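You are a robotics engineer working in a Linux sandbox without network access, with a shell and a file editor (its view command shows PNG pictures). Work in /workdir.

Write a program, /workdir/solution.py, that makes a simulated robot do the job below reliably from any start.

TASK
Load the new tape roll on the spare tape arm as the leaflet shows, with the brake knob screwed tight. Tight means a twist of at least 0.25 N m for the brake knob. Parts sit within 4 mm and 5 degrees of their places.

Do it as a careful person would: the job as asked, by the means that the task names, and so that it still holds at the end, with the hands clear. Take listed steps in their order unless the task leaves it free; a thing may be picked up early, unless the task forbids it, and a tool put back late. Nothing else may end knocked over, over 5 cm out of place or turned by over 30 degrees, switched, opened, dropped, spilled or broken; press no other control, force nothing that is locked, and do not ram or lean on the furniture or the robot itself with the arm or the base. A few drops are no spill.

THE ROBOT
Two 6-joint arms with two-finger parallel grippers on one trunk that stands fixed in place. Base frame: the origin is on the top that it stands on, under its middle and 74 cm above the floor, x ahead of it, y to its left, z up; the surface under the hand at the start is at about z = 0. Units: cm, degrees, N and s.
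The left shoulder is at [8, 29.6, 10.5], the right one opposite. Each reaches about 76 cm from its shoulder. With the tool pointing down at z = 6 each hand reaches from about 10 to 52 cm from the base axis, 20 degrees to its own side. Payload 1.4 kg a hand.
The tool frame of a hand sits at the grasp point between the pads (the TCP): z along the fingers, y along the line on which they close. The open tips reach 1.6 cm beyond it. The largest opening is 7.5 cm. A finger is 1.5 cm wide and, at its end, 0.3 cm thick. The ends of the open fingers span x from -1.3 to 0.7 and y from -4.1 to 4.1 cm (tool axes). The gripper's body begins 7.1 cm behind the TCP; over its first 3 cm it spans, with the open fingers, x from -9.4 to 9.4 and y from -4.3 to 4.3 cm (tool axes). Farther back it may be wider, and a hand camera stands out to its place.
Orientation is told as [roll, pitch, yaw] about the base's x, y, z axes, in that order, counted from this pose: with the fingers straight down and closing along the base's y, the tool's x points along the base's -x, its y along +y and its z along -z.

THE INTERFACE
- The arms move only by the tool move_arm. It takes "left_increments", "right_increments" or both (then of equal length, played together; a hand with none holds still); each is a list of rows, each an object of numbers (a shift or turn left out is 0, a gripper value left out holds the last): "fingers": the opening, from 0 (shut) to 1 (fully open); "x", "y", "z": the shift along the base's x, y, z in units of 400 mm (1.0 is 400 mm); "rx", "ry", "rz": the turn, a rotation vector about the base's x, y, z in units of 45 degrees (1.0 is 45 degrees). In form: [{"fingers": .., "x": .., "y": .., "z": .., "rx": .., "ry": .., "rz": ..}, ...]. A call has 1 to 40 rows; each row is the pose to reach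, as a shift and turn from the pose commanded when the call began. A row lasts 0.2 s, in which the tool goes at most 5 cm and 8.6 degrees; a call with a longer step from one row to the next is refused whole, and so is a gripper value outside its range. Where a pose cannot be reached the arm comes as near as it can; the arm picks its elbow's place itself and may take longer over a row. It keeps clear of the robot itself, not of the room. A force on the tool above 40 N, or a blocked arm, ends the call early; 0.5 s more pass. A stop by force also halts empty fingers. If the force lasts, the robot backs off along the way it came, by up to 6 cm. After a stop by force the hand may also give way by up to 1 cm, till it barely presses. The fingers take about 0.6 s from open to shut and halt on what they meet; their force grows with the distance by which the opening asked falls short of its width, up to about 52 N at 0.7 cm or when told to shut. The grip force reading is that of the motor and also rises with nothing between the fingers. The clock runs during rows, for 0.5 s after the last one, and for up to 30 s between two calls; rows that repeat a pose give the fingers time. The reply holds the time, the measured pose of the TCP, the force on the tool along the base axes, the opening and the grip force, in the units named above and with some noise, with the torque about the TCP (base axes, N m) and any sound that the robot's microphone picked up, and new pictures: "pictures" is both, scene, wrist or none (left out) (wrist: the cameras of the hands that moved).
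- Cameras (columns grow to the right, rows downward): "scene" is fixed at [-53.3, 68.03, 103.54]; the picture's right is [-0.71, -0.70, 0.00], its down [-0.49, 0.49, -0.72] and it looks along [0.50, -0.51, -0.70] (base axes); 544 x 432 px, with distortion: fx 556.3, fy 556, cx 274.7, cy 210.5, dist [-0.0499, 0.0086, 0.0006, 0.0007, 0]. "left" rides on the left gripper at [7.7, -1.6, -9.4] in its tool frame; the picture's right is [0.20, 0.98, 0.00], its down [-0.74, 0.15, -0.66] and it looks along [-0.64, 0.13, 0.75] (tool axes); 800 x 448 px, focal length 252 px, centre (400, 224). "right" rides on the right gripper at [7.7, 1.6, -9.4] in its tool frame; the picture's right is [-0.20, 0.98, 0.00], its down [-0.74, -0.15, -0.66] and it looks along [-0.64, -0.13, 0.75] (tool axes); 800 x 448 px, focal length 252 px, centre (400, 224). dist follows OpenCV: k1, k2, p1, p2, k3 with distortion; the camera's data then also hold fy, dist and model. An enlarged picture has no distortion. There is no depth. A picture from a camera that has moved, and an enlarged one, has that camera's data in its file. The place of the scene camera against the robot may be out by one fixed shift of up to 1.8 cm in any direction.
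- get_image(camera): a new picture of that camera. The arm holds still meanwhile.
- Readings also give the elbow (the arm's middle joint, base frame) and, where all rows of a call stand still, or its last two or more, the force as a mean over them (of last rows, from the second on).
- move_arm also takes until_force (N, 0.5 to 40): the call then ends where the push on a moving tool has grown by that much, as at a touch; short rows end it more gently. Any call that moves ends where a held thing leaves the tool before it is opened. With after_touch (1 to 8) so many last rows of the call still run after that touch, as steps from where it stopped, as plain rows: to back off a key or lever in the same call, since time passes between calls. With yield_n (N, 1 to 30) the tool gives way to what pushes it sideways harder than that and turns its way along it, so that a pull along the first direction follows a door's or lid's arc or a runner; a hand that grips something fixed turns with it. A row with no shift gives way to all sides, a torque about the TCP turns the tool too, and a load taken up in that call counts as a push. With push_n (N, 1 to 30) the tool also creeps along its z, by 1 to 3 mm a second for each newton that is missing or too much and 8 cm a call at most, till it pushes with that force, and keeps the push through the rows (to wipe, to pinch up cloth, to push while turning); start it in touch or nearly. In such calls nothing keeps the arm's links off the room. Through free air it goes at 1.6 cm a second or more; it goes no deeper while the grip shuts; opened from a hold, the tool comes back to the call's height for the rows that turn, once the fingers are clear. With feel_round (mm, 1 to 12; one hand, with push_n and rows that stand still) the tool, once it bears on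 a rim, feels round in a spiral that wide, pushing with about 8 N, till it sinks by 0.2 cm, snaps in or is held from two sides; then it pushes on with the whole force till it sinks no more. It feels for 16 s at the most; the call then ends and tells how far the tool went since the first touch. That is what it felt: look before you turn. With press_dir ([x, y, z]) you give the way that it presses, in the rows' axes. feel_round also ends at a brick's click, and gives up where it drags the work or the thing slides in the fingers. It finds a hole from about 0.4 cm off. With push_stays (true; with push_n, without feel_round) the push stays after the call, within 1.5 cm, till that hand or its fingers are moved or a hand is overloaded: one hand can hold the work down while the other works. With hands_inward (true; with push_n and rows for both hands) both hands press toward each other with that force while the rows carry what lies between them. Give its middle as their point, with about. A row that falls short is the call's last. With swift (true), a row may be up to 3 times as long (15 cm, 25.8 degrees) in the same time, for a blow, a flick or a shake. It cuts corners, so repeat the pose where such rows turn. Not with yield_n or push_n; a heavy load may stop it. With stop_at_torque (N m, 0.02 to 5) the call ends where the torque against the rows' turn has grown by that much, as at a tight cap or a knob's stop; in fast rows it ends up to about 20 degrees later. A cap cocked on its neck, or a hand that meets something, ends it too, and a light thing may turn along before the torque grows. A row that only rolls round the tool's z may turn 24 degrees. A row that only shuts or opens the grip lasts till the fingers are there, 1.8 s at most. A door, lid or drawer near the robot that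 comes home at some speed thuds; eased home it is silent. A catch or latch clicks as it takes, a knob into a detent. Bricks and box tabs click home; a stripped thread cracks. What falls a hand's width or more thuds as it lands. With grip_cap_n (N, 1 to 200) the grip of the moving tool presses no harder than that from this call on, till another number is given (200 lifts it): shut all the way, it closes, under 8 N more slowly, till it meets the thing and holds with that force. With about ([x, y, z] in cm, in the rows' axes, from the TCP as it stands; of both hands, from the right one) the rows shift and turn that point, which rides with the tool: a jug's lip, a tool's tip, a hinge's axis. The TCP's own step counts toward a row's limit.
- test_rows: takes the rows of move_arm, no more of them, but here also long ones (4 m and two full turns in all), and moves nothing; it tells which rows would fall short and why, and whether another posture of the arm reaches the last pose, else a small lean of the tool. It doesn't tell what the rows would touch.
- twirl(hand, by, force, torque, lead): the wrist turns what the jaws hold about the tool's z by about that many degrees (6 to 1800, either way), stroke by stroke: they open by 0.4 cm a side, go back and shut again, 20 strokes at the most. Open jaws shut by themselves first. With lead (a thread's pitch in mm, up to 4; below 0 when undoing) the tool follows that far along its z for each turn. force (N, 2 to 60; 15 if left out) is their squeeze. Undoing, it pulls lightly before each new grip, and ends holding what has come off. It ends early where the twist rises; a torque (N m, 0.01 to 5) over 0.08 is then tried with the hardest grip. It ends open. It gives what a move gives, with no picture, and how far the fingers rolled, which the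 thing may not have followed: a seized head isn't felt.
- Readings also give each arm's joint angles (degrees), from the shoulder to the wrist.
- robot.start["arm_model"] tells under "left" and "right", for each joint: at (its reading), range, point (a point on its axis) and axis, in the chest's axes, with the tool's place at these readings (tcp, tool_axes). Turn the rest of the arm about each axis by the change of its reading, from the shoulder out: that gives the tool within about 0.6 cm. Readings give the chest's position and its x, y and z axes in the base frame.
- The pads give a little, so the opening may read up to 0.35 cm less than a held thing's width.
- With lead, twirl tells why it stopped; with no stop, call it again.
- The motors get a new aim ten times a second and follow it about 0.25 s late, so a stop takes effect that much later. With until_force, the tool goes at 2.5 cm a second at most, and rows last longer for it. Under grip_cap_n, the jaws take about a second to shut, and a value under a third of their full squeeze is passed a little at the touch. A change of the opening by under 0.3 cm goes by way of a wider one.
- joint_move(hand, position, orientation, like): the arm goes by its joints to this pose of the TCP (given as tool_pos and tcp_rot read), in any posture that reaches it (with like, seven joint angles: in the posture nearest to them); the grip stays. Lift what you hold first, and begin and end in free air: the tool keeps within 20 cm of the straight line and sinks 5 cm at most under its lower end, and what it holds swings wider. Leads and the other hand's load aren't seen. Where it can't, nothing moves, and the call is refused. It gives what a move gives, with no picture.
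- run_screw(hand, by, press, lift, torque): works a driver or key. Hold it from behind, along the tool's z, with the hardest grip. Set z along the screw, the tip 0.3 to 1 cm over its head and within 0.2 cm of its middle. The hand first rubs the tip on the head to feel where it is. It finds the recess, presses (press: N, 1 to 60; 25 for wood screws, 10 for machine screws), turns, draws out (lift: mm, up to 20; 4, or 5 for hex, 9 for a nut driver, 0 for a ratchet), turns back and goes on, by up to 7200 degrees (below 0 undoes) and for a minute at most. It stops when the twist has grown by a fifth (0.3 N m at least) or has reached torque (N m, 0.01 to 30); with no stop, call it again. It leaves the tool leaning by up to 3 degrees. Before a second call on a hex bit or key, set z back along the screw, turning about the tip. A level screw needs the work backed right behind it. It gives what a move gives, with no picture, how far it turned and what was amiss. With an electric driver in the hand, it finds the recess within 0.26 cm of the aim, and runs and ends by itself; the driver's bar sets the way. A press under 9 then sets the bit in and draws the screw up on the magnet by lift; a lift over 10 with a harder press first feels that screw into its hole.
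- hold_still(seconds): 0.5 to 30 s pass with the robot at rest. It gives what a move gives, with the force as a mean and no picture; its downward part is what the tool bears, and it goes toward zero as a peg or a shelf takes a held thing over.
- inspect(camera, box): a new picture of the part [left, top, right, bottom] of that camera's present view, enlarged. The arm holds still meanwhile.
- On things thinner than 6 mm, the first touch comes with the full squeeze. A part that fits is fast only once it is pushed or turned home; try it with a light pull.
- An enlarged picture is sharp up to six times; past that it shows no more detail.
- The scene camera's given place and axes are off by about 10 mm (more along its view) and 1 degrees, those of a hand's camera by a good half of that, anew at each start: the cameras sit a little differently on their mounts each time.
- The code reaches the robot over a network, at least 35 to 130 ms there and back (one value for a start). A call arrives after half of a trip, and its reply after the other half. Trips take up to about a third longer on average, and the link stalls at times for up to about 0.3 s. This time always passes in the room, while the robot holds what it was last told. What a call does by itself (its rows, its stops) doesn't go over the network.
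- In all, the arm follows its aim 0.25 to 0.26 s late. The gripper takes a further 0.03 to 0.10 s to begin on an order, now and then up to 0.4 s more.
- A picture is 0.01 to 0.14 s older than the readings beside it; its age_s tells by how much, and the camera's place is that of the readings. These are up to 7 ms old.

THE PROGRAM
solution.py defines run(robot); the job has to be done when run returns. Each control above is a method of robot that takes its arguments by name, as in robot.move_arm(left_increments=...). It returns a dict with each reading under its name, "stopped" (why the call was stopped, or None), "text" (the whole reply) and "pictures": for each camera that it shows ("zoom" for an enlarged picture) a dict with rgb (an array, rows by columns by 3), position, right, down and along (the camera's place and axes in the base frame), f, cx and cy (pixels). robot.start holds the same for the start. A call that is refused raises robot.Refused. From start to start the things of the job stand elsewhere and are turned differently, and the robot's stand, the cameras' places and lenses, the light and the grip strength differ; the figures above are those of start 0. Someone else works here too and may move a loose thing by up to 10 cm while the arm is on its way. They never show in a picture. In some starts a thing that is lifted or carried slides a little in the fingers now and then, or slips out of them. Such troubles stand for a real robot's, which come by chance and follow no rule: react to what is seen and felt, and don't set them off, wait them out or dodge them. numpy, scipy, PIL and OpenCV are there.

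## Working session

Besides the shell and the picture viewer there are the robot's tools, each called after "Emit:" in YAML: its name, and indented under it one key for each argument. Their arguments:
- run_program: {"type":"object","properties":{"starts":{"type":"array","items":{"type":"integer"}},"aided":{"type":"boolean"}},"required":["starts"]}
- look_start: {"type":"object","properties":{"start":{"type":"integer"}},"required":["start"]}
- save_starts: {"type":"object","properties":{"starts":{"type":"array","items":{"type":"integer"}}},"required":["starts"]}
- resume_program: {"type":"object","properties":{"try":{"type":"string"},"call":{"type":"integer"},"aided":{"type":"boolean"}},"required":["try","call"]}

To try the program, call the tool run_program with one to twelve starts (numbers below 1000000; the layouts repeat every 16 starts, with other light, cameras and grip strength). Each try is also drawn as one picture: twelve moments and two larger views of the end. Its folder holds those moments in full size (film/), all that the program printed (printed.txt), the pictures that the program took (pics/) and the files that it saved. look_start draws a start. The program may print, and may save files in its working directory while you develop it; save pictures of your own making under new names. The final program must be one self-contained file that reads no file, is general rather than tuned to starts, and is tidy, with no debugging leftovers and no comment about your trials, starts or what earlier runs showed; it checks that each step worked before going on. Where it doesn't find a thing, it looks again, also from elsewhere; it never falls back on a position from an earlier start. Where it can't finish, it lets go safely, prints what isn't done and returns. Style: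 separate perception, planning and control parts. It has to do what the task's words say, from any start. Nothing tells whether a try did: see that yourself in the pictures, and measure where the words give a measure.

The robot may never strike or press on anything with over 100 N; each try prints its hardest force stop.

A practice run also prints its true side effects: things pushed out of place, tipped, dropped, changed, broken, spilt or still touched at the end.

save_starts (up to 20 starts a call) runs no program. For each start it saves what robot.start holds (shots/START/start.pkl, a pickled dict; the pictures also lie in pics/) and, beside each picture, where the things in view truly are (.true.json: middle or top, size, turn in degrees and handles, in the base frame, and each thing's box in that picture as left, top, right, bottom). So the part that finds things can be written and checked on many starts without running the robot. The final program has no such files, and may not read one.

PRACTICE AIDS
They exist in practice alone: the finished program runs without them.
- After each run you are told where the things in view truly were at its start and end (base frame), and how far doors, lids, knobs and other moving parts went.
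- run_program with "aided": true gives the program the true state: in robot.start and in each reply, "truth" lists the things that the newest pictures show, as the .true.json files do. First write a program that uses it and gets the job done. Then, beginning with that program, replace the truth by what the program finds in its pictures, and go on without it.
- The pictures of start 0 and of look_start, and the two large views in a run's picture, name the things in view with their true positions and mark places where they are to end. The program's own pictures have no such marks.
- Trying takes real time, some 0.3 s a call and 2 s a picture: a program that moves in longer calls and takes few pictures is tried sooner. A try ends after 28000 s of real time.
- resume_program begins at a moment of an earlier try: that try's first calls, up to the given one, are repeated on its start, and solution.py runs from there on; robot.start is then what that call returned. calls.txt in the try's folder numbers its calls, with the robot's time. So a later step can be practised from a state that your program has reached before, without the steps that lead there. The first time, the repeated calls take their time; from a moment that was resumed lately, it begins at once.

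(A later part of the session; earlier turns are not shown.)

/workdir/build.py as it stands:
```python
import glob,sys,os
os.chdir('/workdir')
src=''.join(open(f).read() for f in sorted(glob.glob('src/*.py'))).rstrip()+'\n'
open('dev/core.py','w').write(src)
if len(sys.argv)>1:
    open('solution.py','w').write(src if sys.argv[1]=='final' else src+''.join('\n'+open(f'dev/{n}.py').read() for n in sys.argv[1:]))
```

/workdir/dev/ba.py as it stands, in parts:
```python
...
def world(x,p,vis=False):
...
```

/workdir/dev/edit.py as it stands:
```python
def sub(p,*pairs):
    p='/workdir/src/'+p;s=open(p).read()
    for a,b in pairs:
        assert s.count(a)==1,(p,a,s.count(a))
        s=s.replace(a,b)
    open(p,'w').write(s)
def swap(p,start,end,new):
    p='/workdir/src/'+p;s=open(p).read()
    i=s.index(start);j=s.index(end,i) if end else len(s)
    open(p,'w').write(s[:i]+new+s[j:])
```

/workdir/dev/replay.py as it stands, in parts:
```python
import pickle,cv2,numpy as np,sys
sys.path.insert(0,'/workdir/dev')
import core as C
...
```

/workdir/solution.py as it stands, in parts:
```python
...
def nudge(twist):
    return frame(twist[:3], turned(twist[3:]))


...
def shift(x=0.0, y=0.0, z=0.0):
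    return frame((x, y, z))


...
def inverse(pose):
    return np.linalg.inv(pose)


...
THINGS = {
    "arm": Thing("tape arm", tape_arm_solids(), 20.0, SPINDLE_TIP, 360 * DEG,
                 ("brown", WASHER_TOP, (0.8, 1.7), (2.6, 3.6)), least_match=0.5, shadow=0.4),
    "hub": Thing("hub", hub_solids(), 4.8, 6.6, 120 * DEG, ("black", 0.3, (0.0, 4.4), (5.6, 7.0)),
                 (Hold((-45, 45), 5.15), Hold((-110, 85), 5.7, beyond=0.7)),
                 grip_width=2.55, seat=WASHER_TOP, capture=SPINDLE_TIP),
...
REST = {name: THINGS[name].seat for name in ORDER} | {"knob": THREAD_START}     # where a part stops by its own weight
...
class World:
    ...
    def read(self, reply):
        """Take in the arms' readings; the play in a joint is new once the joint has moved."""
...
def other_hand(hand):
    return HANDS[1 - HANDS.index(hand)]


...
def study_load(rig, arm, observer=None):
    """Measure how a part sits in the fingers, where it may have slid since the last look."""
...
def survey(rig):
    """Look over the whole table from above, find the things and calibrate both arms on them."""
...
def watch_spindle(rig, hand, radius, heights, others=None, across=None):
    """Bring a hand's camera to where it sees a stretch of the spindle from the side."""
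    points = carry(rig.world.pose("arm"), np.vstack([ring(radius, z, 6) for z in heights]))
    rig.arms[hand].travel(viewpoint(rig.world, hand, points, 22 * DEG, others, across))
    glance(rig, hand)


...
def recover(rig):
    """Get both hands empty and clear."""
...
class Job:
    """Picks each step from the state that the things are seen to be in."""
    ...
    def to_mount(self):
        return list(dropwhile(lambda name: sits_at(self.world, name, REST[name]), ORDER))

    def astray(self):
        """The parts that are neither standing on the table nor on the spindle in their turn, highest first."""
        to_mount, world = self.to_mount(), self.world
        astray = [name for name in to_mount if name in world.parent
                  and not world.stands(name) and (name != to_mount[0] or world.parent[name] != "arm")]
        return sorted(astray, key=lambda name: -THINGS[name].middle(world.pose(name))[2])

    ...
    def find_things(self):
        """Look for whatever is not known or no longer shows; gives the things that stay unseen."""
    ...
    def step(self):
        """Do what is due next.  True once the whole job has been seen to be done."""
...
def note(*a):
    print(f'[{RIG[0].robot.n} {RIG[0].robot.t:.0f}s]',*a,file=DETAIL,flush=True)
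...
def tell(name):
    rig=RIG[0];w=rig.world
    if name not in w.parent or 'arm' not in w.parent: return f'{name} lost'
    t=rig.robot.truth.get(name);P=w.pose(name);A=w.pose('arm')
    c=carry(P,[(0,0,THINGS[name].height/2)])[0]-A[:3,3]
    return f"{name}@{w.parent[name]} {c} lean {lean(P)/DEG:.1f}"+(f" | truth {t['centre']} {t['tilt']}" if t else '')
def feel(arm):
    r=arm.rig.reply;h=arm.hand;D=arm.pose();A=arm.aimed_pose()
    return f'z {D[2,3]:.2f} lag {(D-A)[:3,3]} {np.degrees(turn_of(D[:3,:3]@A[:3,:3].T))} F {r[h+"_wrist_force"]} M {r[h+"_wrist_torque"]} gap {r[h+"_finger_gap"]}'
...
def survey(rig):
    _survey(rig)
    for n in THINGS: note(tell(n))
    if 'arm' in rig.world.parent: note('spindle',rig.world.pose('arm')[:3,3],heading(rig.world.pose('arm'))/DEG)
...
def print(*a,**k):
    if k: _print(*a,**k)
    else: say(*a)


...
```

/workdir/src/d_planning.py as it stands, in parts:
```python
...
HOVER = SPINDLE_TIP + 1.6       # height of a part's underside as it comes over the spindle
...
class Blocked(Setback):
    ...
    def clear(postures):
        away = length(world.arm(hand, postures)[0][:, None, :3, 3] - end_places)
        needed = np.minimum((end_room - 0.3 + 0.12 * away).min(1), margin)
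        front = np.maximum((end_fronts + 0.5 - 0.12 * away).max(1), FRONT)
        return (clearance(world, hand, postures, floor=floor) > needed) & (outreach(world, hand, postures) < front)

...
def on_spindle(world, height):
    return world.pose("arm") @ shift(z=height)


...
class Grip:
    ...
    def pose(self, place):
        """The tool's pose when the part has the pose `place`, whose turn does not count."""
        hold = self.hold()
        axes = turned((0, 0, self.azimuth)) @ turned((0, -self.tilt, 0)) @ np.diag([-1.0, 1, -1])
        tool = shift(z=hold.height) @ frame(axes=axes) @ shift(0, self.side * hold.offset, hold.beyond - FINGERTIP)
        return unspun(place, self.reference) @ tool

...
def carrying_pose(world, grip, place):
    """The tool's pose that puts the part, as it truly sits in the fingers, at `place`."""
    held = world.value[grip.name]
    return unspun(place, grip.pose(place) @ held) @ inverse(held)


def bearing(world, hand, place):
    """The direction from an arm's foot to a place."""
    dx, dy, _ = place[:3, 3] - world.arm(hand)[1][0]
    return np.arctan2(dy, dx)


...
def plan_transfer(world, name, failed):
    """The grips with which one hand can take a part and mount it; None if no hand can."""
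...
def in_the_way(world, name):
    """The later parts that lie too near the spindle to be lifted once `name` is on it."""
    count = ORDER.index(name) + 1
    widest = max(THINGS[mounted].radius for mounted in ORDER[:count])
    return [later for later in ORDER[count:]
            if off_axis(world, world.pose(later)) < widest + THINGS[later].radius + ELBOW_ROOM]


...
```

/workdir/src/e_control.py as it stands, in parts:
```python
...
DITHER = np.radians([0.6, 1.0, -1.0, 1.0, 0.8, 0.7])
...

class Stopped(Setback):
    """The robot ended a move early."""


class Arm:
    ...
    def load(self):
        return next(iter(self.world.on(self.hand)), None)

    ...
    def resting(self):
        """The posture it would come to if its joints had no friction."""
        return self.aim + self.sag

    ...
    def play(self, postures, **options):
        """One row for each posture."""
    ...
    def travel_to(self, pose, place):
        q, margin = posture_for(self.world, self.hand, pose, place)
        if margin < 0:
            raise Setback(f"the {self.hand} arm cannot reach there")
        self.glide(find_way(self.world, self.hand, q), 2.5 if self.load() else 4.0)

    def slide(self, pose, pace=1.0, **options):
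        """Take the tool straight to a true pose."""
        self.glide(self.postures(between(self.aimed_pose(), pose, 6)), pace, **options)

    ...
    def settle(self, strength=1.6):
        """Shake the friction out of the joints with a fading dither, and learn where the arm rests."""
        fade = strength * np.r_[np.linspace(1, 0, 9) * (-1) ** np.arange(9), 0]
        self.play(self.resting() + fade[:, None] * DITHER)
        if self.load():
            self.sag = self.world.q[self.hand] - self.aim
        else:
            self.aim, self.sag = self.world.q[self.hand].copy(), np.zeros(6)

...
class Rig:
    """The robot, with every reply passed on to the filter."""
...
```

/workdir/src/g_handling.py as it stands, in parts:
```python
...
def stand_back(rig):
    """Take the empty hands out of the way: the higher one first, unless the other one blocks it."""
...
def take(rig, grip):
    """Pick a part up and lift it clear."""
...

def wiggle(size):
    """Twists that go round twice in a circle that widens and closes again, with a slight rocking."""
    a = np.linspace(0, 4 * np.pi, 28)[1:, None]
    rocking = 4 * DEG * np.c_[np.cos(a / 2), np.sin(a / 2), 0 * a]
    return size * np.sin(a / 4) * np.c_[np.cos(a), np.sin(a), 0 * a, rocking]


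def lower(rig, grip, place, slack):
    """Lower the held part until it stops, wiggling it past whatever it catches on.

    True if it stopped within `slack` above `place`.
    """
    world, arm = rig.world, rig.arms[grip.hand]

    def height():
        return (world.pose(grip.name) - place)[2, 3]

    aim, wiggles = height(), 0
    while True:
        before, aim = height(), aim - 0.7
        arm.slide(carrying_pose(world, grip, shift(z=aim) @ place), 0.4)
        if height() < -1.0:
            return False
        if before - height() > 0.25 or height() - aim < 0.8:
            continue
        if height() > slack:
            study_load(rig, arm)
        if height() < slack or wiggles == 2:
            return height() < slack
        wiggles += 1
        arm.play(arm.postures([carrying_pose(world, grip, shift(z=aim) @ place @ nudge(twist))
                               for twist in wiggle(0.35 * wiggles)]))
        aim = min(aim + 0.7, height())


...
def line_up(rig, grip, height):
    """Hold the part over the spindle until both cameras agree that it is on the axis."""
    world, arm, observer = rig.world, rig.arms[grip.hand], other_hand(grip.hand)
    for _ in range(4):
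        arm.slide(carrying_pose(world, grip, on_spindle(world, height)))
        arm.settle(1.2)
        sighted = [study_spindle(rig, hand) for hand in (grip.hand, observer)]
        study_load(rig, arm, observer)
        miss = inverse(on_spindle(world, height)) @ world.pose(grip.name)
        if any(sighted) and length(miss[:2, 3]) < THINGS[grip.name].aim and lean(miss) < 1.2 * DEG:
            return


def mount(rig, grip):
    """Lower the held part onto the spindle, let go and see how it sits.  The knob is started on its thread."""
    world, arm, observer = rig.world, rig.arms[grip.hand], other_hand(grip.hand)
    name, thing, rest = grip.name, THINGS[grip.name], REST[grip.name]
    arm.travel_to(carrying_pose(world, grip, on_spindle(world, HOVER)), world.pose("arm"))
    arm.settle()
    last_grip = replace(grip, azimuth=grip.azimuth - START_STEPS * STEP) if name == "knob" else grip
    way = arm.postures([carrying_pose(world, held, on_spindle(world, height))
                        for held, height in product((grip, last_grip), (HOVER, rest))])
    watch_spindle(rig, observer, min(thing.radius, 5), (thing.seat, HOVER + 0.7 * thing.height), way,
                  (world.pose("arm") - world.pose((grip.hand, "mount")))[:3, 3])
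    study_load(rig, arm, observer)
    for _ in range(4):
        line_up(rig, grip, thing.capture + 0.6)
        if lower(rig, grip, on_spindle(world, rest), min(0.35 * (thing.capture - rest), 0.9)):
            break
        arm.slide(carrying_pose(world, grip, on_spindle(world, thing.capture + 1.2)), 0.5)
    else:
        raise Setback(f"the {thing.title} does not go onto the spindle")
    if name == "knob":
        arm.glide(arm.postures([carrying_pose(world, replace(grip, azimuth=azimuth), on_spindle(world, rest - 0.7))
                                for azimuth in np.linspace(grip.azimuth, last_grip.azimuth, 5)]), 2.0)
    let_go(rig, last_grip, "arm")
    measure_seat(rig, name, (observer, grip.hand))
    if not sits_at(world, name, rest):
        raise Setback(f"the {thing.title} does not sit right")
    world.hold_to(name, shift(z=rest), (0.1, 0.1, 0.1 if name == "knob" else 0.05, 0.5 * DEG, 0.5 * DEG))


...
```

Emit:
run_program:
  starts: [105,112,115,116,117]
  aided: true

```text
start 105: the program ran to its end; ended at 820 s after 653 calls; force stops 0; side effects: none; picture: runs/032_start105/film.png
truly, at the start (base frame, cm): ribbed roll hub middle [19.5, -21.8, 3.3], turned 108.0 degrees; new sealer tape roll middle [34.9, 39.5, 2.4], turned -119.0 degrees; keeper disc middle [37.2, -45.1, 1.0], turned -164.0 degrees; brake knob middle [16.7, 6.3, 1.2], turned -134.0 degrees; leaflet middle [59.7, 30.1, 13.3], turned -91.0 degrees
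truly, at the end (base frame, cm): ribbed roll hub middle [31.0, 0.0, 6.4], turned 126.0 degrees; new sealer tape roll middle [31.1, 0.0, 5.9], turned -152.0 degrees; keeper disc middle [17.9, -14.9, 1.0], turned -41.0 degrees; brake knob middle [16.7, 6.3, 1.2], turned -134.0 degrees; leaflet middle [59.7, 30.1, 13.3], turned -91.0 degrees
[33] the hub slipped out of the fingers
[638] l0 X 1 0 X 0 0 0 0
[638] l1 0 0 0 0 0 0 0 0
[638] l2 0 0 0 0 0 0 0 0

start 112: the program ran to its end; ended at 686 s after 511 calls; force stops 0; side effects: none; picture: runs/032_start112/film.png
truly, at the start (base frame, cm): ribbed roll hub middle [21.0, -14.2, 3.3], turned 172.0 degrees; new sealer tape roll middle [22.4, 35.8, 2.4], turned 163.0 degrees; keeper disc middle [23.9, -43.0, 1.0], turned 48.0 degrees; brake knob middle [28.4, 10.7, 1.2], turned 16.0 degrees; leaflet middle [49.2, 14.8, 13.3], turned -87.0 degrees
truly, at the end (base frame, cm): ribbed roll hub middle [21.0, 0.0, 6.4], turned 162.0 degrees; new sealer tape roll middle [21.0, 0.0, 5.9], turned 50.0 degrees; keeper disc middle [23.8, -20.4, 1.0], turned 112.0 degrees; brake knob middle [28.4, 10.7, 1.2], turned 16.0 degrees; leaflet middle [49.2, 14.8, 13.3], turned -87.0 degrees
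[495] l0 1 0 0 0 0 0 0 0
[495] l1 0 0 0 0 0 0 0 0
[495] l2 0 0 0 0 0 0 0 0

start 115: the program ran to its end; ended at 789 s after 596 calls; force stops 0; side effects: none; picture: runs/032_start115/film.png
truly, at the start (base frame, cm): ribbed roll hub middle [46.9, -30.4, 3.3], turned 31.0 degrees; new sealer tape roll middle [38.4, 24.5, 2.4], turned -43.0 degrees; keeper disc middle [12.4, 9.7, 1.0], turned 121.0 degrees; brake knob middle [20.4, -14.9, 1.2], turned -130.0 degrees; leaflet middle [63.4, 38.9, 13.3], turned -90.0 degrees
truly, at the end (base frame, cm): ribbed roll hub middle [31.1, 10.0, 6.4], turned 106.0 degrees; new sealer tape roll middle [31.1, 9.9, 5.9], turned -87.0 degrees; keeper disc middle [26.8, -27.4, 1.0], turned 91.0 degrees; brake knob middle [20.4, -14.9, 1.2], turned -130.0 degrees; leaflet middle [63.4, 38.9, 13.3], turned -90.0 degrees
[26] something has been moved
[581] l0 1 0 1 0 1 1 0 1
[581] l1 1 1 1 0 1 0 0 0
[581] l2 1 0 0 0 0 0 1 0

start 116: the program ran to its end; ended at 759 s after 560 calls; force stops 0; side effects: none; picture: runs/032_start116/film.png
truly, at the start (base frame, cm): ribbed roll hub middle [33.3, 15.6, 3.3], turned 15.0 degrees; new sealer tape roll middle [34.4, 36.2, 2.4], turned 37.0 degrees; keeper disc middle [18.8, -18.5, 1.0], turned -4.0 degrees; brake knob middle [27.7, -6.9, 1.2], turned -25.0 degrees; leaflet middle [62.5, 18.9, 13.3], turned -93.0 degrees
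truly, at the end (base frame, cm): ribbed roll hub middle [31.0, 0.0, 6.4], turned -6.0 degrees; new sealer tape roll middle [31.2, -0.1, 5.9], turned -8.0 degrees; keeper disc middle [22.0, 18.0, 1.0], turned -6.0 degrees; brake knob middle [32.9, -17.3, 1.2], turned -48.0 degrees; leaflet middle [62.5, 18.9, 13.3], turned -93.0 degrees
[544] l0 0 0 0 0 0 0 0 0
[544] l1 0 0 0 1 0 0 0 0
[544] l2 1 0 0 0 0 0 0 0

start 117: the program ran to its end; ended at 886 s after 686 calls; force stops 0; side effects: none; picture: runs/032_start117/film.png
truly, at the start (base frame, cm): ribbed roll hub middle [21.6, -19.3, 3.3], turned 85.0 degrees; new sealer tape roll middle [29.6, 10.5, 2.4], turned 51.0 degrees; keeper disc middle [34.4, -33.6, 1.0], turned -75.0 degrees; brake knob middle [31.4, -20.1, 1.2], turned -60.0 degrees; leaflet middle [58.5, 18.9, 13.3], turned -91.0 degrees
truly, at the end (base frame, cm): ribbed roll hub middle [31.1, -10.0, 6.4], turned 137.0 degrees; new sealer tape roll middle [31.1, -10.0, 5.9], turned 43.0 degrees; keeper disc middle [23.7, 8.9, 1.0], turned -12.0 degrees; brake knob middle [23.2, -27.2, 1.2], turned 155.0 degrees; leaflet middle [58.5, 18.9, 13.3], turned -91.0 degrees
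[37] the hub slipped out of the fingers
[670] l0 0 0 0 X 0 0 0 0
[670] l1 0 0 0 0 0 0 0 0
[670] l2 1 0 0 0 0 0 0 0
```

```bash
cd /workdir && cat dev/edit.py && grep -n "def unit\|def length\|def on_spindle\|def off_axis\|def nudge\|def shift" -A4 src/*.py | head -60; grep -n "world.arm(.*\[1\]\[0\]" src/*.py
```

```text
def sub(p,*pairs):
    p='/workdir/src/'+p;s=open(p).read()
    for a,b in pairs:
        assert s.count(a)==1,(p,a,s.count(a))
        s=s.replace(a,b)
    open(p,'w').write(s)
def swap(p,start,end,new):
    p='/workdir/src/'+p;s=open(p).read()
    i=s.index(start);j=s.index(end,i) if end else len(s)
    open(p,'w').write(s[:i]+new+s[j:])
src/a_geometry.py:54:def nudge(twist):
src/a_geometry.py-55-    return frame(twist[:3], turned(twist[3:]))
src/a_geometry.py-56-
src/a_geometry.py-57-
src/a_geometry.py-58-def twist_of(pose):
--
src/a_geometry.py:62:def shift(x=0.0, y=0.0, z=0.0):
src/a_geometry.py-63-    return frame((x, y, z))
src/a_geometry.py-64-
src/a_geometry.py-65-
src/a_geometry.py-66-def spin(angle):
--
src/a_geometry.py:89:def length(v):
src/a_geometry.py-90-    return np.linalg.norm(v, axis=-1)
src/a_geometry.py-91-
src/a_geometry.py-92-
src/a_geometry.py:93:def unit(v):
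src/a_geometry.py-94-    return v / np.maximum(length(v), 1e-12)[..., None]
src/a_geometry.py-95-
src/a_geometry.py-96-
src/a_geometry.py-97-def lean(pose):
--
src/d_planning.py:136:def on_spindle(world, height):
src/d_planning.py-137-    return world.pose("arm") @ shift(z=height)
src/d_planning.py-138-
src/d_planning.py-139-
src/d_planning.py:140:def off_axis(world, pose):
src/d_planning.py-141-    """How far a pose is from the spindle's axis."""
src/d_planning.py-142-    return length((pose - world.pose("arm"))[:2, 3])
src/d_planning.py-143-
src/d_planning.py-144-
src/d_planning.py:199:    dx, dy, _ = place[:3, 3] - world.arm(hand)[1][0]
src/f_looking.py:130:    hand = min(HANDS, key=lambda hand: off_axis(world, frame(world.arm(hand)[1][0])))
```

```bash
cd /workdir && cat src/d_planning.py
```

```text
# ======================================================================================
# Planning: grips, places to look from, and ways that keep clear
# ======================================================================================

# Postures, the same for both arms: on the way up, for looking over the table, and for waiting.
RAISED = np.radians((-10, -25, 85, 80, 90, 0))
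SURVEY = np.radians([(turn, -5, 68, 83, 52, 112) for turn in (50, 20, -15, -50)])
SURVEY_AGAIN = np.radians([(turn, -25, 95, 80, 90, 0) for turn in (85, 55, 25, -5, -35, -65)])
WATCH = np.radians((-30, -5, 68, 83, 52, 112))
HOVER = SPINDLE_TIP + 1.6       # height of a part's underside as it comes over the spindle
FRONT = 37.0                    # beyond this the leaflet may stand, leaning back
STEP = 7.5 * DEG                # between the grips that are tried at the spindle
SPINDLE_TURNS, TABLE_TURNS = STEP * np.arange(-8, 9), 2 * STEP * np.arange(-7, 8)
START_STEPS = 5                 # steps by which the knob is started on its thread
ELBOW_ROOM = 2.5                # that a part needs beside it to be taken
LIMIT_MARGIN = 3 * DEG
JOINT_COST = np.array([1.0, 1.0, 0.8, 0.6, 0.5, 0.3])

OBSTACLES = {name: [Tube(thing.radius, 0, thing.height)] for name, thing in THINGS.items()}
OBSTACLES["hub"] = [Tube(4.8, 0, 0.3), Tube(3.8, 0, 4.7), Tube(1.3, 0, 6.6)]
OBSTACLES["disc"] = THINGS["disc"].solids
OBSTACLES["arm"] = [box((-2.8, 20), (-3, 3), (0, 3.4)), box((7, 17), (-5.5, 5.5), (0, 2.5)), Tube(0.6, 0, SPINDLE_TIP)]


class Blocked(Setback):
    """No clear way was found."""


def load_balls(name):
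    """Balls that fill a carried part, in its own frame."""
    layers = {"hub": ((4.0, 0.8, 0.85, 16), (2.0, 0.8, 0.85, 8), (0, 0.8, 0.85, 1), (2.0, 3.0, 1.9, 6)),
              "roll": ((6.0, 2.3, 2.4, 16), (7.1, 1.0, 1.1, 24), (4.8, 1.0, 1.1, 16)),
              "disc": ((4.4, 0.8, 0.85, 16), (2.4, 0.8, 0.85, 9), (0, 1.0, 1.05, 1)),
              "knob": ((1.2, 1.15, 1.2, 6), (0, 1.15, 1.2, 1))}[name]
    return np.vstack([np.c_[ring(r, z, count), np.full(count, size)] for r, z, size, count in layers])


def tallest(world):
    """The height of the tallest part that is not mounted or held; it may be pushed anywhere."""
    return max((THINGS[name].height for name in ORDER if world.parent.get(name) is None), default=0)


def loaded_balls(world, hand, postures, gap=None):
    """Balls that fill an arm and what it holds, for some postures."""
    centres, radii = world.balls(hand, postures, gap)
    for name in world.on(hand):
        load = load_balls(name)
        centres = np.concatenate([centres, carry(world.arm(hand, postures)[0] @ world.value[name], load[:, :3])], -2)
        radii = np.r_[radii, load[:, 3]]
    return centres, radii


def outreach(world, hand, postures):
    """For each posture, how far forward a board that leans back must stand to be clear of the arm and its load."""
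    centres, radii = loaded_balls(world, hand, postures)
    x, z = centres[..., 0] + radii, centres[..., 2]
    return np.where(z - radii < 28, x - 0.5 * z, 0).max(-1)


def clearance(world, hand, postures, gap=None, skip=(), others=None, floor=0.0):
    """For each posture, how far the arm and its load stay from everything else.

    Things named in `skip` don't count.  `others` are the postures of the other arm to keep clear of.
    The fingers and the load keep above the height `floor`.  Without one they are taken to be guided
    by close looks, and may come near the table and nearer to things.
    """
    centres, radii = loaded_balls(world, hand, postures, gap)
    upper_arm, moving, beyond_wrist = slice(6), slice(2, None), slice(len(LINKS), None)

    def apart(these, other_centres, other_radii):
        gaps = length(centres[..., these, None, :] - other_centres[..., None, :, :]) - other_radii
        return (gaps - radii[these, None]).min((-1, -2))

    heights = centres[..., 2] - radii
    foot, shoulder, wrist = (centres[..., ball, :2] for ball in (0, 1, ARM_BALLS))
    room = [heights[..., 2:BULKY_BALLS].min(-1) if floor is None else heights[..., moving].min(-1) - floor,
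            ((wrist - foot) * unit(shoulder - foot)).sum(-1) - 4.0,     # a wrist over the foot leaves the arm singular
            apart(moving, MAST_BALLS[:, :3], MAST_BALLS[:, 3]),
            apart(beyond_wrist, centres[..., upper_arm, :], radii[upper_arm]) - 1.5]
    for q in [None] if others is None else others:
        room.append(apart(moving, *world.balls(other_hand(hand), q)) - 1.0)
    if floor is None:
        radii[BULKY_BALLS:ALL_BALLS] -= 0.5
    for name, parent in world.parent.items():
        if parent != hand and name not in skip:
            local = carry(inverse(world.pose(name)), centres[..., moving, :])
            room += [(solid.distance(local) - radii[moving]).min(-1) for solid in OBSTACLES[name]]
    return np.min(room, axis=0)


def find_way(world, hand, goal, margin=2.5):
    """Postures from where the arm is to `goal`, joined by joint moves that keep clear."""
    start = world.q[hand]
    ends = np.array([start, goal])
    floor = tallest(world)
    end_room, end_places = clearance(world, hand, ends, floor=floor), world.arm(hand, ends)[0][:, :3, 3]
    end_fronts = outreach(world, hand, ends)

    def clear(postures):
        away = length(world.arm(hand, postures)[0][:, None, :3, 3] - end_places)
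        needed = np.minimum((end_room - 0.3 + 0.12 * away).min(1), margin)
        front = np.maximum((end_fronts + 0.5 - 0.12 * away).max(1), FRONT)
        return (clearance(world, hand, postures, floor=floor) > needed) & (outreach(world, hand, postures) < front)

    def passable(a, b):
        return clear(np.linspace(a, b, int(np.abs(b - a).max() / (1.5 * DEG)) + 3)).all()

    if passable(start, goal):
        return [goal]
    random = np.random.default_rng(1)
    limits = world.chain[hand].limits + (LIMIT_MARGIN, -LIMIT_MARGIN)
    for spread in (0.6, 1.0, 2.0):
        share = np.clip(random.uniform(-0.4, 1.4, (300, 1)), 0, 1)
        detour = spread * random.normal(size=(300, 6)) * np.radians([8, 16, 14, 12, 6, 6])
        nodes = np.clip(start + share * (goal - start) + detour, *limits.T)
        nodes = np.vstack([ends, nodes[clear(nodes)][:120]])
        cost = length((nodes[:, None] - nodes) * JOINT_COST) + 0.05
        checked = np.zeros(cost.shape, bool)
        for _ in range(400):
            before = shortest_path(cost, indices=0, return_predecessors=True)[1]
            if before[1] < 0:
                break
            route = [1]
            while route[0] != 0:
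                route.insert(0, before[route[0]])
            for a, b in zip(route, route[1:]):
                if not checked[a, b] and not passable(nodes[a], nodes[b]):
                    cost[a, b] = cost[b, a] = np.inf
                    break
                checked[a, b] = checked[b, a] = True
            else:
                return list(nodes[route[1:]])
    raise Blocked(f"no clear way for the {hand} arm")


def on_spindle(world, height):
    return world.pose("arm") @ shift(z=height)


def off_axis(world, pose):
    """How far a pose is from the spindle's axis."""
    return length((pose - world.pose("arm"))[:2, 3])


@dataclass
class Grip:
    """How a hand holds a part: pointing toward `azimuth`, and leaning by `tilt` against the part's axis."""
    name: str
    hand: str
    tilt: float
    side: int = 1       # where the fingers take the part by its wall: on which side
    azimuth: float = 0.0
    reference: np.ndarray = field(default_factory=frame)    # the frame in which the azimuth counts

    def hold(self):
        tilt = round(self.tilt / DEG)
        return min(THINGS[self.name].holds, key=lambda hold: abs(tilt - np.clip(tilt, *hold.tilts)))

    def opening(self):
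        return min(THINGS[self.name].grip_width + 2.6, FULL_GAP)

    def pose(self, place):
        """The tool's pose when the part has the pose `place`, whose turn does not count."""
        hold = self.hold()
        axes = turned((0, 0, self.azimuth)) @ turned((0, -self.tilt, 0)) @ np.diag([-1.0, 1, -1])
        tool = shift(z=hold.height) @ frame(axes=axes) @ shift(0, self.side * hold.offset, hold.beyond - FINGERTIP)
        return unspun(place, self.reference) @ tool

    def approach(self, world, place):
        """The pose, above whatever stands about, from which the fingers go straight in."""
        tool = self.pose(place)
        tip = (tool @ shift(z=FINGERTIP))[2, 3]
        rise = max(THINGS[self.name].span(place)[1], tallest(world)) + 2.8 - tip
        if off_axis(world, place) < 3 and lean(place) < 12 * DEG:
            return shift(z=max(rise, SPINDLE_TIP + 1.5 - tip)) @ tool
        return tool @ shift(z=-min(rise / max(-tool[2, 2], 0.1), 12))

    def way_out(self, world, place):
        """The poses through which a part is lifted from `place`: straight up at first."""
        thing, tool = THINGS[self.name], self.pose(place)
        if place[2, 3] < 0.3 and lean(place) < 2 * DEG:
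            return [shift(z=3) @ tool, shift(z=2) @ self.approach(world, place)]
        clear = HOVER if off_axis(world, place) < thing.radius + 3 else tallest(world) + 2
        return [shift(z=3) @ tool, shift(z=max(clear - thing.span(place)[0], 4)) @ tool]

    def in_and_out(self, world, place):
        return [self.pose(place), *between(self.pose(place), self.approach(world, place), 3),
                *self.way_out(world, place)]


def carrying_pose(world, grip, place):
    """The tool's pose that puts the part, as it truly sits in the fingers, at `place`."""
    held = world.value[grip.name]
    return unspun(place, grip.pose(place) @ held) @ inverse(held)


def bearing(world, hand, place):
    """The direction from an arm's foot to a place."""
    dx, dy, _ = place[:3, 3] - world.arm(hand)[1][0]
    return np.arctan2(dy, dx)


def posture_for(world, hand, poses, place):
    """Postures for tool poses near `place`, in the arm's usual bend, and their margins."""
    inward = world.chain[hand].axes[0, 2]
    return world.posture(hand, poses, np.r_[inward * bearing(world, hand, place), np.radians([15, 85, 60, 90, 0])])


def rate_grips(world, grips, place, poses_of, skip):
    """The costs of some grips of one style, each of which must pass `poses_of(grip)` (infinite: not possible)."""
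    hand, opening = grips[0].hand, grips[0].opening()
    poses = np.array([poses_of(grip) for grip in grips])
    q, margin = posture_for(world, hand, poses, place)
    margin = margin.min(1)
    corners = [(x, side * (opening / 2 + 0.3), z) for z, *edges in FINGER[:, :3] for x in edges for side in (1, -1)]
    able = (margin > LIMIT_MARGIN) & (carry(poses, corners)[..., 2].min((1, 2)) > 0.2)
    costs = np.full(len(grips), np.inf)
    if able.any():
        q = q[able]
        room = clearance(world, hand, q, opening, skip, [WATCH], floor=None).min(1)
        cost = (2 * np.maximum(1 - margin[able] / (12 * DEG), 0) + 3 * np.maximum(1 - room / 3, 0)
                + np.maximum(45 * DEG - q[..., 2].min(1), 0)
                + np.maximum(outreach(world, hand, q).max(1) - FRONT, 0) / 3)
        costs[able] = np.where(room > 0.8, cost, np.inf)
    return costs


def rate_fan(world, style, place, turns, poses_of, skip):
    """The grips of one style, turned by `turns` from the bearing, and their costs."""
    ahead = bearing(world, style.hand, place)
    grips = [replace(style, azimuth=ahead + turn) for turn in turns]
    return grips, rate_grips(world, grips, place, poses_of, skip) + np.abs(turns) / (60 * DEG)


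def table_grip(world, style, place):
    """The best grip of a style for taking or leaving a part at a place on the table: (cost, grip)."""
    grips, costs = rate_fan(world, style, place, TABLE_TURNS, lambda grip: grip.in_and_out(world, place), [style.name])
    return costs.min(), grips[costs.argmin()]


def spindle_grips(world, style, heights):
    """The grips of a style that can hold a part on the spindle at all of `heights`, and their costs."""
    places = [on_spindle(world, height) for height in heights]
    grips, costs = rate_fan(world, style, places[0], SPINDLE_TURNS, lambda grip: list(map(grip.pose, places)),
                            [*world.on("arm"), style.name, "arm"])
    if style.name == "roll":        # the finger in its core has to go down between two ribs of the hub
        finger = np.array([grip.azimuth for grip in grips]) + style.side * 82 * DEG
        from_gap = np.abs(wrap(finger - heading(world.pose("hub")) - 60 * DEG, 120 * DEG))
        costs += np.where(from_gap < 22 * DEG, from_gap / (20 * DEG), np.inf)
    return grips, costs


def spindle_grip(world, style):
    """The best grip of a style for lowering a part onto the spindle: (cost, grip)."""
    grips, costs = spindle_grips(world, style, (HOVER + 1.5 * (style.name == "roll"), THINGS[style.name].seat - 0.5))
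    if style.name == "knob":        # it has to be turned onto the thread before the fingers let go
        costs += np.r_[[np.inf] * START_STEPS, costs[:-START_STEPS]] / 2
    return costs.min(), grips[costs.argmin()]


def grip_styles(name, tilts=range(5, 50, 5)):
    """(cost, style) for the ways of holding a part at some tilts."""
    styles = (Grip(name, hand, tilt * DEG, side) for hand, tilt, side in product(HANDS, tilts, (1, -1)))
    return [(abs(style.tilt / DEG - 20) / 15, style) for style in styles if style.side == 1 or style.hold().offset]


def mishap_cost(grip, failed):
    """What makes a grip less welcome after others like it have failed."""
    return sum(1.5 if other.side == grip.side and abs(other.tilt - grip.tilt) < 7 * DEG else 0.5
               for other in failed if (other.name, other.hand) == (grip.name, grip.hand))


def cheapest(plans):
    """The rest of the (cost, ...) tuple with the least cost; None if none is possible."""
    cost, *plan = min(plans, key=lambda plan: plan[0], default=(np.inf,))
    return plan if np.isfinite(cost) else None


def mounting_styles(world, name):
    """(cost, grip at the spindle) for every style in which a part can be mounted."""
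    rated = [(cost, *spindle_grip(world, style)) for cost, style in grip_styles(name)]
    return [(cost + more, grip) for cost, more, grip in rated if np.isfinite(more)]


def plan_transfer(world, name, failed):
    """The grips with which one hand can take a part and mount it; None if no hand can."""
    plans = []
    for cost, at_spindle in mounting_styles(world, name):
        on_table = world.parent[name] is None
        more, at_start = table_grip(world, at_spindle, world.pose(name)) if on_table else (0, at_spindle)
        plans.append((cost + more + mishap_cost(at_start, failed), at_start, at_spindle))
    return cheapest(plans)


def rescue_grips(world, name):
    """(cost, grip) for the ways of taking a part that lies anyhow; the cheap ones can set it most nearly upright."""
    place, holds = world.pose(name), THINGS[name].holds
    level = place @ spin(np.arctan2(place[2, 1], place[2, 0]))      # its y axis is level
    tilts = sorted({tilt for hold in holds for tilt in range(hold.tilts[0], hold.tilts[1] + 1, 5)})
    rated = []
    for cost, style in grip_styles(name, tilts):
        grips = [replace(style, azimuth=azimuth, reference=level) for azimuth in np.radians(range(0, 360, 15))]
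        _, askew, steep = np.array([grip.pose(place)[2, :3] for grip in grips]).T
        usable = np.flatnonzero((steep < -0.5) & ((np.abs(askew) < 0.3) | (style.hold() is holds[0])))
        grips = [grips[k] for k in usable]
        if grips:
            costs = rate_grips(world, grips, place, lambda grip: grip.in_and_out(world, place), [name])
            rated += zip(cost + costs + 3 * np.abs(askew[usable]), grips)
    return rated


def plan_rescue(world, name, failed):
    """The grip with which to take a part that is astray, on the spindle or elsewhere; None if there is none."""
    rated = (mounting_styles if world.parent[name] == "arm" else rescue_grips)(world, name)
    plan = cheapest((cost + mishap_cost(grip, failed), grip) for cost, grip in rated)
    return plan and plan[0]


def mounted_before(name):
    """The places that the parts before `name` will have, for `World.supposing`."""
    return {earlier: ("arm", shift(z=THINGS[earlier].seat)) for earlier in ORDER[:ORDER.index(name)]}


def in_the_way(world, name):
    """The later parts that lie too near the spindle to be lifted once `name` is on it."""
    count = ORDER.index(name) + 1
    widest = max(THINGS[mounted].radius for mounted in ORDER[:count])
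    return [later for later in ORDER[count:]
            if off_axis(world, world.pose(later)) < widest + THINGS[later].radius + ELBOW_ROOM]


def crowding(world, name):
    """The other parts close beside or over one; for any of them on the spindle, the topmost there."""
    middles = {part: THINGS[part].middle(world.pose(part)) for part in ORDER if part in world.parent}
    near = [other for other in middles if other != name
            and length((middles[other] - middles[name])[:2]) < THINGS[other].radius + THINGS[name].radius + ELBOW_ROOM
            and THINGS[other].span(world.pose(other))[1] > middles[name][2]]
    topmost = max(world.on("arm"), key=ORDER.index, default=None)
    return [topmost if world.parent[other] == "arm" else other for other in near]


def free_spots(world, name):
    """Places on the table with room all round for a part, nearest first."""
    radius = THINGS[name].radius
    spots = np.array([(x, y, 1.0) for x in np.arange(14, FRONT - radius - 2, 3) for y in np.arange(-45, 46, 3)])
    room = [length(spots[:, :2] - world.pose("arm")[:2, 3]) - THINGS["roll"].radius - 2,
            *(length(spots[:, :2] - world.arm(hand)[1][0, :2]) - 9 for hand in HANDS)]
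    for other in ["arm", *world.on(None)]:
        if other != name:
            room += [solid.distance(carry(inverse(world.pose(other)), spots)) for solid in OBSTACLES[other]]
    spots = spots[np.min(room, axis=0) > radius + 4.5]
    return [shift(x, y) for x, y, _ in spots[np.argsort(length(spots - world.pose(name)[:3, 3]))]]


def plan_relay(world, name, failed):
    """Two grips and a spot: moving a part there lets one hand mount it in its turn.  None if there are none."""
    place = world.pose(name)
    takes = [(cost, *table_grip(world, style, place)) for cost, style in grip_styles(name, range(-10, 50, 5))]
    takes = [(cost + more + mishap_cost(grip, failed), grip) for cost, more, grip in takes if np.isfinite(more)]
    takes.sort(key=lambda take: take[0])
    if not takes:
        return None
    later = {earlier: place for earlier, place in mounted_before(name).items() if world.parent.get(earlier) != "arm"}
    with world.supposing(**later):
        styles = sorted(mounting_styles(world, name), key=lambda style: style[0])[:4]
    for limit in (1.5, np.inf):
        for spot in free_spots(world, name)[:80]:
            with world.supposing(**later, **{name: (None, spot)}):
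                if min((table_grip(world, style, spot)[0] for _, style in styles), default=np.inf) >= limit:
                    continue
            for _, at_table in takes[:6]:
                cost, at_spot = table_grip(world, at_table, spot)
                if cost < 2 * limit:
                    return at_table, at_spot, spot
    return None


def resting_pose(grip, spot, slant):
    """The pose of a part that touches the table at a spot while it leans by `slant` about the closing line."""
    pose = spot @ frame(axes=turned(slant * grip.pose(spot)[:3, 1]))
    return shift(z=-THINGS[grip.name].span(pose)[0]) @ pose


def plan_set_down(world, name):
    """A grip and a pose on the table in which a held part can be left as nearly upright as the hand allows."""
    held = world.value[name]
    style = Grip(name, world.parent[name], np.arctan2(-held[0, 2], -held[2, 2]), 1 if held[1, 3] < 0 else -1)
    spots = free_spots(world, name)[:120:3]
    slants = dict.fromkeys(style.tilt - np.clip(style.tilt, -most, most) for most in np.radians(range(65, 20, -4)))
    for slant, spot in product(slants, spots):
        def poses_of(grip):
            place = resting_pose(grip, spot, slant)
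            return [*(carrying_pose(world, grip, shift(z=z) @ place) for z in (0, tallest(world) + 3)),
                    grip.approach(world, place)]

        grips, costs = rate_fan(world, style, spot, TABLE_TURNS, poses_of, [name])
        if costs.min() < 5:
            return grips[costs.argmin()], resting_pose(grips[costs.argmin()], spot, slant)
    raise Setback(f"no free place for the {THINGS[name].title}")


def plan_strokes(world):
    """The grip in the middle of the widest easy arc for turning the knob, and how far that reaches to each side."""
    plans = []
    for cost, style in grip_styles("knob"):
        grips, low = spindle_grips(world, style, (THREAD_START + 0.5, THINGS["knob"].seat - 0.5))
        _, high = spindle_grips(world, style, (HOVER,))
        plans += [(cost + high[k] + low[k - n:k + n + 1].max() - n, grips[k], n * STEP)
                  for n in range(3, 9) for k in range(n, len(grips) - n)]
    if not cheapest(plans):
        raise Setback("no hand can turn the knob")
    return cheapest(plans)


def viewpoint(world, hand, points, elevation, others=None, across=None):
    """A posture from which a hand's camera has `points` in clear sight, from about `elevation`.

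    It keeps clear of the other arm at `others`, and looks across the level direction `across`.
    If there is none, the camera has to do with the view from where the arm waits.
    """
    random = np.random.default_rng(2)
    q = random.uniform(*np.radians([(-70, -70, 40, -20, 45, -110), (110, 45, 140, 84, 135, 110)]), (30000, 6))
    mount = world.value[hand, "mount"]
    tool = world.arm(hand, q)[0]
    eyes = (tool @ mount)[:, :3, 3]
    sight = np.mean(points, 0) - eyes
    rise = np.arcsin(-unit(sight)[:, 2])
    cost = (np.abs(rise - elevation) / (12 * DEG) + np.abs(length(sight) - 22) / 6
            + length((q - world.q[hand]) * JOINT_COST) / 1.5)
    if across is not None:
        cost += 3 * np.abs(unit(sight[:, :2]) @ unit(across[:2]))
    in_tool = np.einsum("npi,nij->npj", points - tool[:, None, :3, 3], tool[:, :3, :3])
    seen = carry(inverse(mount), in_tool)
    framed = np.flatnonzero((np.abs(seen[..., :2]) < seen[..., 2:] * (1.35, 0.8)).all((1, 2)))
    framed = framed[np.argsort(cost[framed])][:4000]
    rays = (in_tool[framed] - mount[:3, 3]).reshape(-1, 3)
    hidden = np.isfinite(HAND_SHADE.hit(mount[:3, 3], rays)).reshape(len(framed), -1).any(1)
    best = []
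    for some in np.array_split(framed[~hidden], 8):
        if len(best) < 200:
            best += list(some[(clearance(world, hand, q[some], others=others, floor=tallest(world)) > 3.5)
                              & (outreach(world, hand, q[some]) < FRONT)])
    if not best:
        return WATCH
    q, eyes, cost = q[best], eyes[best, None], cost[best]
    for other in [None] if others is None else others:
        centres, radii = (column[:BULKY_BALLS] for column in world.balls(other_hand(hand), other))
        lines = points - eyes
        share = np.clip(np.einsum("npi,nbi->npb", lines, centres - eyes) / (lines ** 2).sum(-1)[..., None], 0, 1)
        miss = length(eyes[:, None] + share[..., None] * lines[:, :, None] - centres)
        cost += 4 * (miss < radii).any(2).mean(1)
    return q[cost.argmin()]
```

```bash
cd /workdir && cp -r src tmp/src_pre033 && cat > tmp/s.py <<'EOF'
import sys;sys.path.insert(0,'/workdir/dev')
from edit import *
sub('d_planning.py',
('''ELBOW_ROOM = 2.5 ''','''LEAD = 0.15                     # by which a hand slides outward when it presses down
ELBOW_ROOM = 2.5 '''),
('''def posture_for(world''','''def aim_on_spindle(world, hand, height):
    """Where to hold a part: a little short of the spindle's axis, so that pressing slides it toward the axis."""
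    outward = bearing(world, hand, world.pose("arm"))
    return shift(-LEAD * np.cos(outward), -LEAD * np.sin(outward)) @ on_spindle(world, height)


def posture_for(world'''))
sub('e_control.py',
('''class Stopped(Setback):''','''def dither(strengths):
    """Joint offsets, one a row, that go to and fro and so keep the joints from sticking."""
    return (strengths * (-1) ** np.arange(len(strengths)))[:, None] * DITHER


class Stopped(Setback):'''),
('''        fade = strength * np.r_[np.linspace(1, 0, 9) * (-1) ** np.arange(9), 0]
        self.play(self.resting() + fade[:, None] * DITHER)
''','''        self.play(self.resting() + dither(np.r_[np.linspace(strength, 0, 9), 0]))
'''))
swap('g_handling.py','def wiggle(size)','def lower(','''def wiggle(rig, grip, place, radius):
    """Take the held part twice round `place`, on a circle that widens and closes again, while the joints dither."""
    arm, angles = rig.arms[grip.hand], np.linspace(0, 4 * np.pi, 24)
    offsets = radius * np.sin(angles / 4)[:, None] * np.c_[np.cos(angles), np.sin(angles)]
    postures = arm.postures([carrying_pose(rig.world, grip, shift(*offset) @ place) for offset in offsets])
    arm.play(postures + dither(1.2 * np.minimum(np.linspace(4, 0, len(angles)), 1)))


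''')
sub('g_handling.py',
('''        arm.play(arm.postures([carrying_pose(world, grip, shift(z=aim) @ place @ nudge(twist))
                               for twist in wiggle(0.35 * wiggles)]))
        aim = min(aim + 0.7, height())
''','''        wiggle(rig, grip, shift(z=height() - 0.4) @ place, 0.2 * wiggles)
        aim = height()
'''),
('''until both cameras agree that it is on the axis."""''','''until both cameras agree that it is lined up."""'''),
('''        arm.slide(carrying_pose(world, grip, on_spindle(world, height)))
''','''        arm.slide(carrying_pose(world, grip, aim_on_spindle(world, grip.hand, height)))
'''),
('''inverse(on_spindle(world, height)) @ world.pose(grip.name)''','''inverse(aim_on_spindle(world, grip.hand, height)) @ world.pose(grip.name)'''),
('''if lower(rig, grip, on_spindle(world, rest), min(''','''if lower(rig, grip, aim_on_spindle(world, grip.hand, rest), min('''))
EOF
python tmp/s.py && cat > dev/feel.py <<'EOF'

_wiggle=wiggle;USED=[]
def wiggle(*a): USED.append(1);_wiggle(*a)
def run(robot):
    global LEAD
    import json
    NAMES,N,V=json.load(open('/workdir/tmp/feel.json'))
    rig=Rig(robot);survey(rig);job=Job(rig);w=rig.world
    for NAME in NAMES:
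        while job.to_mount()[0]!=NAME or job.find_things() or job.astray() or not plan_transfer(w,NAME,[]) or in_the_way(w,NAME):
            try: job.step();stand_back(rig)
            except Setback as e: print(e);recover(rig)
        while True:
            try: a,grip=plan_transfer(w,NAME,[]);take(rig,a);break
            except Setback as e: print(e);recover(rig);job.find_things()
        arm,obs,thing,rest=rig.arms[grip.hand],other_hand(grip.hand),THINGS[NAME],REST[NAME]
        res={}
        try:
            arm.travel_to(carrying_pose(w,grip,on_spindle(w,HOVER)),w.pose('arm'));arm.settle()
            way=arm.postures([carrying_pose(w,grip,on_spindle(w,z)) for z in (HOVER,rest)])
            watch_spindle(rig,obs,min(thing.radius,5),(thing.seat,HOVER+.7*thing.height),way,(w.pose('arm')-w.pose((grip.hand,'mount')))[:3,3])
            study_load(rig,arm,obs)
            for i in range(N):
                for LEAD in V:
                    line_up(rig,grip,thing.capture+.6);USED.clear()
                    note('VARIANT',LEAD)
                    ok=lower(rig,grip,aim_on_spindle(w,grip.hand,rest),min(.35*(thing.capture-rest),.9))
                    note('RESULT',ok,len(USED),tell(NAME))
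                    arm.slide(carrying_pose(w,grip,on_spindle(w,thing.capture+1.2)),.5)
                    res.setdefault(LEAD,[]).append(f"{len(USED) if ok else 'X'}")
            LEAD=.15
            mount(rig,grip);stand_back(rig)
        except Setback as e: print(e);recover(rig)
        for k,v in res.items(): print(NAME,k,*v)
EOF
echo '[["hub","knob"],5,[0,0.15]]' > tmp/feel.json && python build.py devlog feel && python -c "import ast;ast.parse(open('solution.py').read())"
```

```text
(no output)
```

Emit:
run_program:
  starts: [124,125,126,127,128]
  aided: true

```text
start 124: the program ran to its end; ended at 997 s after 662 calls; force stops 0; side effects: none; picture: runs/033_start124/film.png
truly, at the start (base frame, cm): ribbed roll hub middle [22.8, -4.9, 3.3], turned -91.0 degrees; new sealer tape roll middle [22.2, 46.6, 2.4], turned -138.0 degrees; keeper disc middle [17.9, 10.4, 1.0], turned -48.0 degrees; brake knob middle [24.1, 26.9, 1.2], turned 166.0 degrees; leaflet middle [55.6, 53.9, 13.3], turned -108.0 degrees
truly, at the end (base frame, cm): ribbed roll hub middle [31.0, 20.0, 6.4], turned -48.0 degrees; new sealer tape roll middle [31.0, 20.1, 5.9], turned 135.0 degrees; keeper disc middle [31.0, 20.0, 9.3], turned 18.0 degrees; brake knob middle [31.0, 20.0, 12.2], turned 166.0 degrees; leaflet middle [55.6, 53.9, 13.3], turned -108.0 degrees
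[345] hub 0 0 0 0 0 0
[345] hub 0.15 1 1 1 1 1
[662] knob 0 0 0 0 0 0
[662] knob 0.15 1 1 1 0 0

start 125: the program ran to its end; ended at 797 s after 576 calls; force stops 0; side effects: none; picture: runs/033_start125/film.png
truly, at the start (base frame, cm): ribbed roll hub middle [23.9, -21.1, 3.3], turned -169.0 degrees; new sealer tape roll middle [19.4, 13.7, 2.4], turned -65.0 degrees; keeper disc middle [29.1, -38.6, 1.0], turned -143.0 degrees; brake knob middle [15.6, -7.9, 1.2], turned -167.0 degrees; leaflet middle [58.8, 16.7, 13.3], turned -104.0 degrees
truly, at the end (base frame, cm): ribbed roll hub middle [31.0, -10.0, 6.4], turned -158.0 degrees; new sealer tape roll middle [31.1, -9.8, 5.9], turned -76.0 degrees; keeper disc middle [31.0, -10.0, 9.3], turned -36.0 degrees; brake knob middle [31.0, -10.0, 12.2], turned -171.0 degrees; leaflet middle [58.8, 16.7, 13.3], turned -104.0 degrees
[323] hub 0 0 0 0 0 0
[323] hub 0.15 0 0 0 0 0
[576] knob 0 0 0 0 0 0
[576] knob 0.15 0 0 0 0 0

start 126: the program ran to its end; ended at 925 s after 647 calls; force stops 0; side effects: none; picture: runs/033_start126/film.png
truly, at the start (base frame, cm): ribbed roll hub middle [30.2, -34.8, 3.3], turned -122.0 degrees; new sealer tape roll middle [32.6, 7.3, 2.4], turned -169.0 degrees; keeper disc middle [36.8, -57.1, 1.0], turned -105.0 degrees; brake knob middle [21.0, -12.1, 1.2], turned -172.0 degrees; leaflet middle [59.6, 12.5, 13.3], turned -80.0 degrees
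truly, at the end (base frame, cm): ribbed roll hub middle [31.0, -15.0, 6.4], turned -45.0 degrees; new sealer tape roll middle [31.0, -15.0, 5.9], turned -169.0 degrees; keeper disc middle [31.0, -15.0, 9.3], turned -32.0 degrees; brake knob middle [31.0, -15.0, 12.2], turned 127.0 degrees; leaflet middle [59.6, 12.5, 13.3], turned -80.0 degrees
[317] hub 0 0 0 0 0 0
[317] hub 0.15 0 1 1 0 1
[647] knob 0 0 0 0 0 0
[647] knob 0.15 0 0 0 0 0

start 127: the program ran to its end; ended at 965 s after 649 calls; force stops 0; side effects: none; picture: runs/033_start127/film.png
truly, at the start (base frame, cm): ribbed roll hub middle [20.9, 9.8, 3.3], turned -111.0 degrees; new sealer tape roll middle [31.9, 26.7, 2.4], turned -3.0 degrees; keeper disc middle [28.3, -33.5, 1.0], turned 99.0 degrees; brake knob middle [19.7, -5.7, 1.2], turned -133.0 degrees; leaflet middle [59.8, 30.6, 13.3], turned -85.0 degrees
truly, at the end (base frame, cm): ribbed roll hub middle [31.0, 0.0, 6.4], turned 178.0 degrees; new sealer tape roll middle [31.1, 0.0, 5.9], turned -53.0 degrees; keeper disc middle [31.0, 0.0, 9.3], turned -157.0 degrees; brake knob middle [31.0, 0.0, 12.2], turned -158.0 degrees; leaflet middle [59.8, 30.6, 13.3], turned -85.0 degrees
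[295] the hub slipped out of the fingers
[301] hub 0 0 0 0 0 0
[301] hub 0.15 0 1 0 0
[649] knob 0 0 0 0 0 0
[649] knob 0.15 0 0 1 0 0

start 128: the program ran to its end; ended at 823 s after 579 calls; force stops 0; side effects: none; picture: runs/033_start128/film.png
truly, at the start (base frame, cm): ribbed roll hub middle [21.0, -14.2, 3.3], turned 172.0 degrees; new sealer tape roll middle [22.4, 35.8, 2.4], turned 163.0 degrees; keeper disc middle [23.9, -43.0, 1.0], turned 48.0 degrees; brake knob middle [28.4, 10.7, 1.2], turned 16.0 degrees; leaflet middle [49.2, 14.8, 13.3], turned -87.0 degrees
truly, at the end (base frame, cm): ribbed roll hub middle [21.0, 0.0, 6.4], turned 165.0 degrees; new sealer tape roll middle [21.0, 0.0, 5.9], turned 55.0 degrees; keeper disc middle [21.0, 0.0, 9.3], turned -169.0 degrees; brake knob middle [21.0, 0.0, 12.2], turned 35.0 degrees; leaflet middle [49.2, 14.8, 13.3], turned -87.0 degrees
[326] hub 0 0 0 0 0 0
[326] hub 0.15 1 1 0 0 1
[579] knob 0 0 0 0 0 0
[579] knob 0.15 0 0 0 0 0
```

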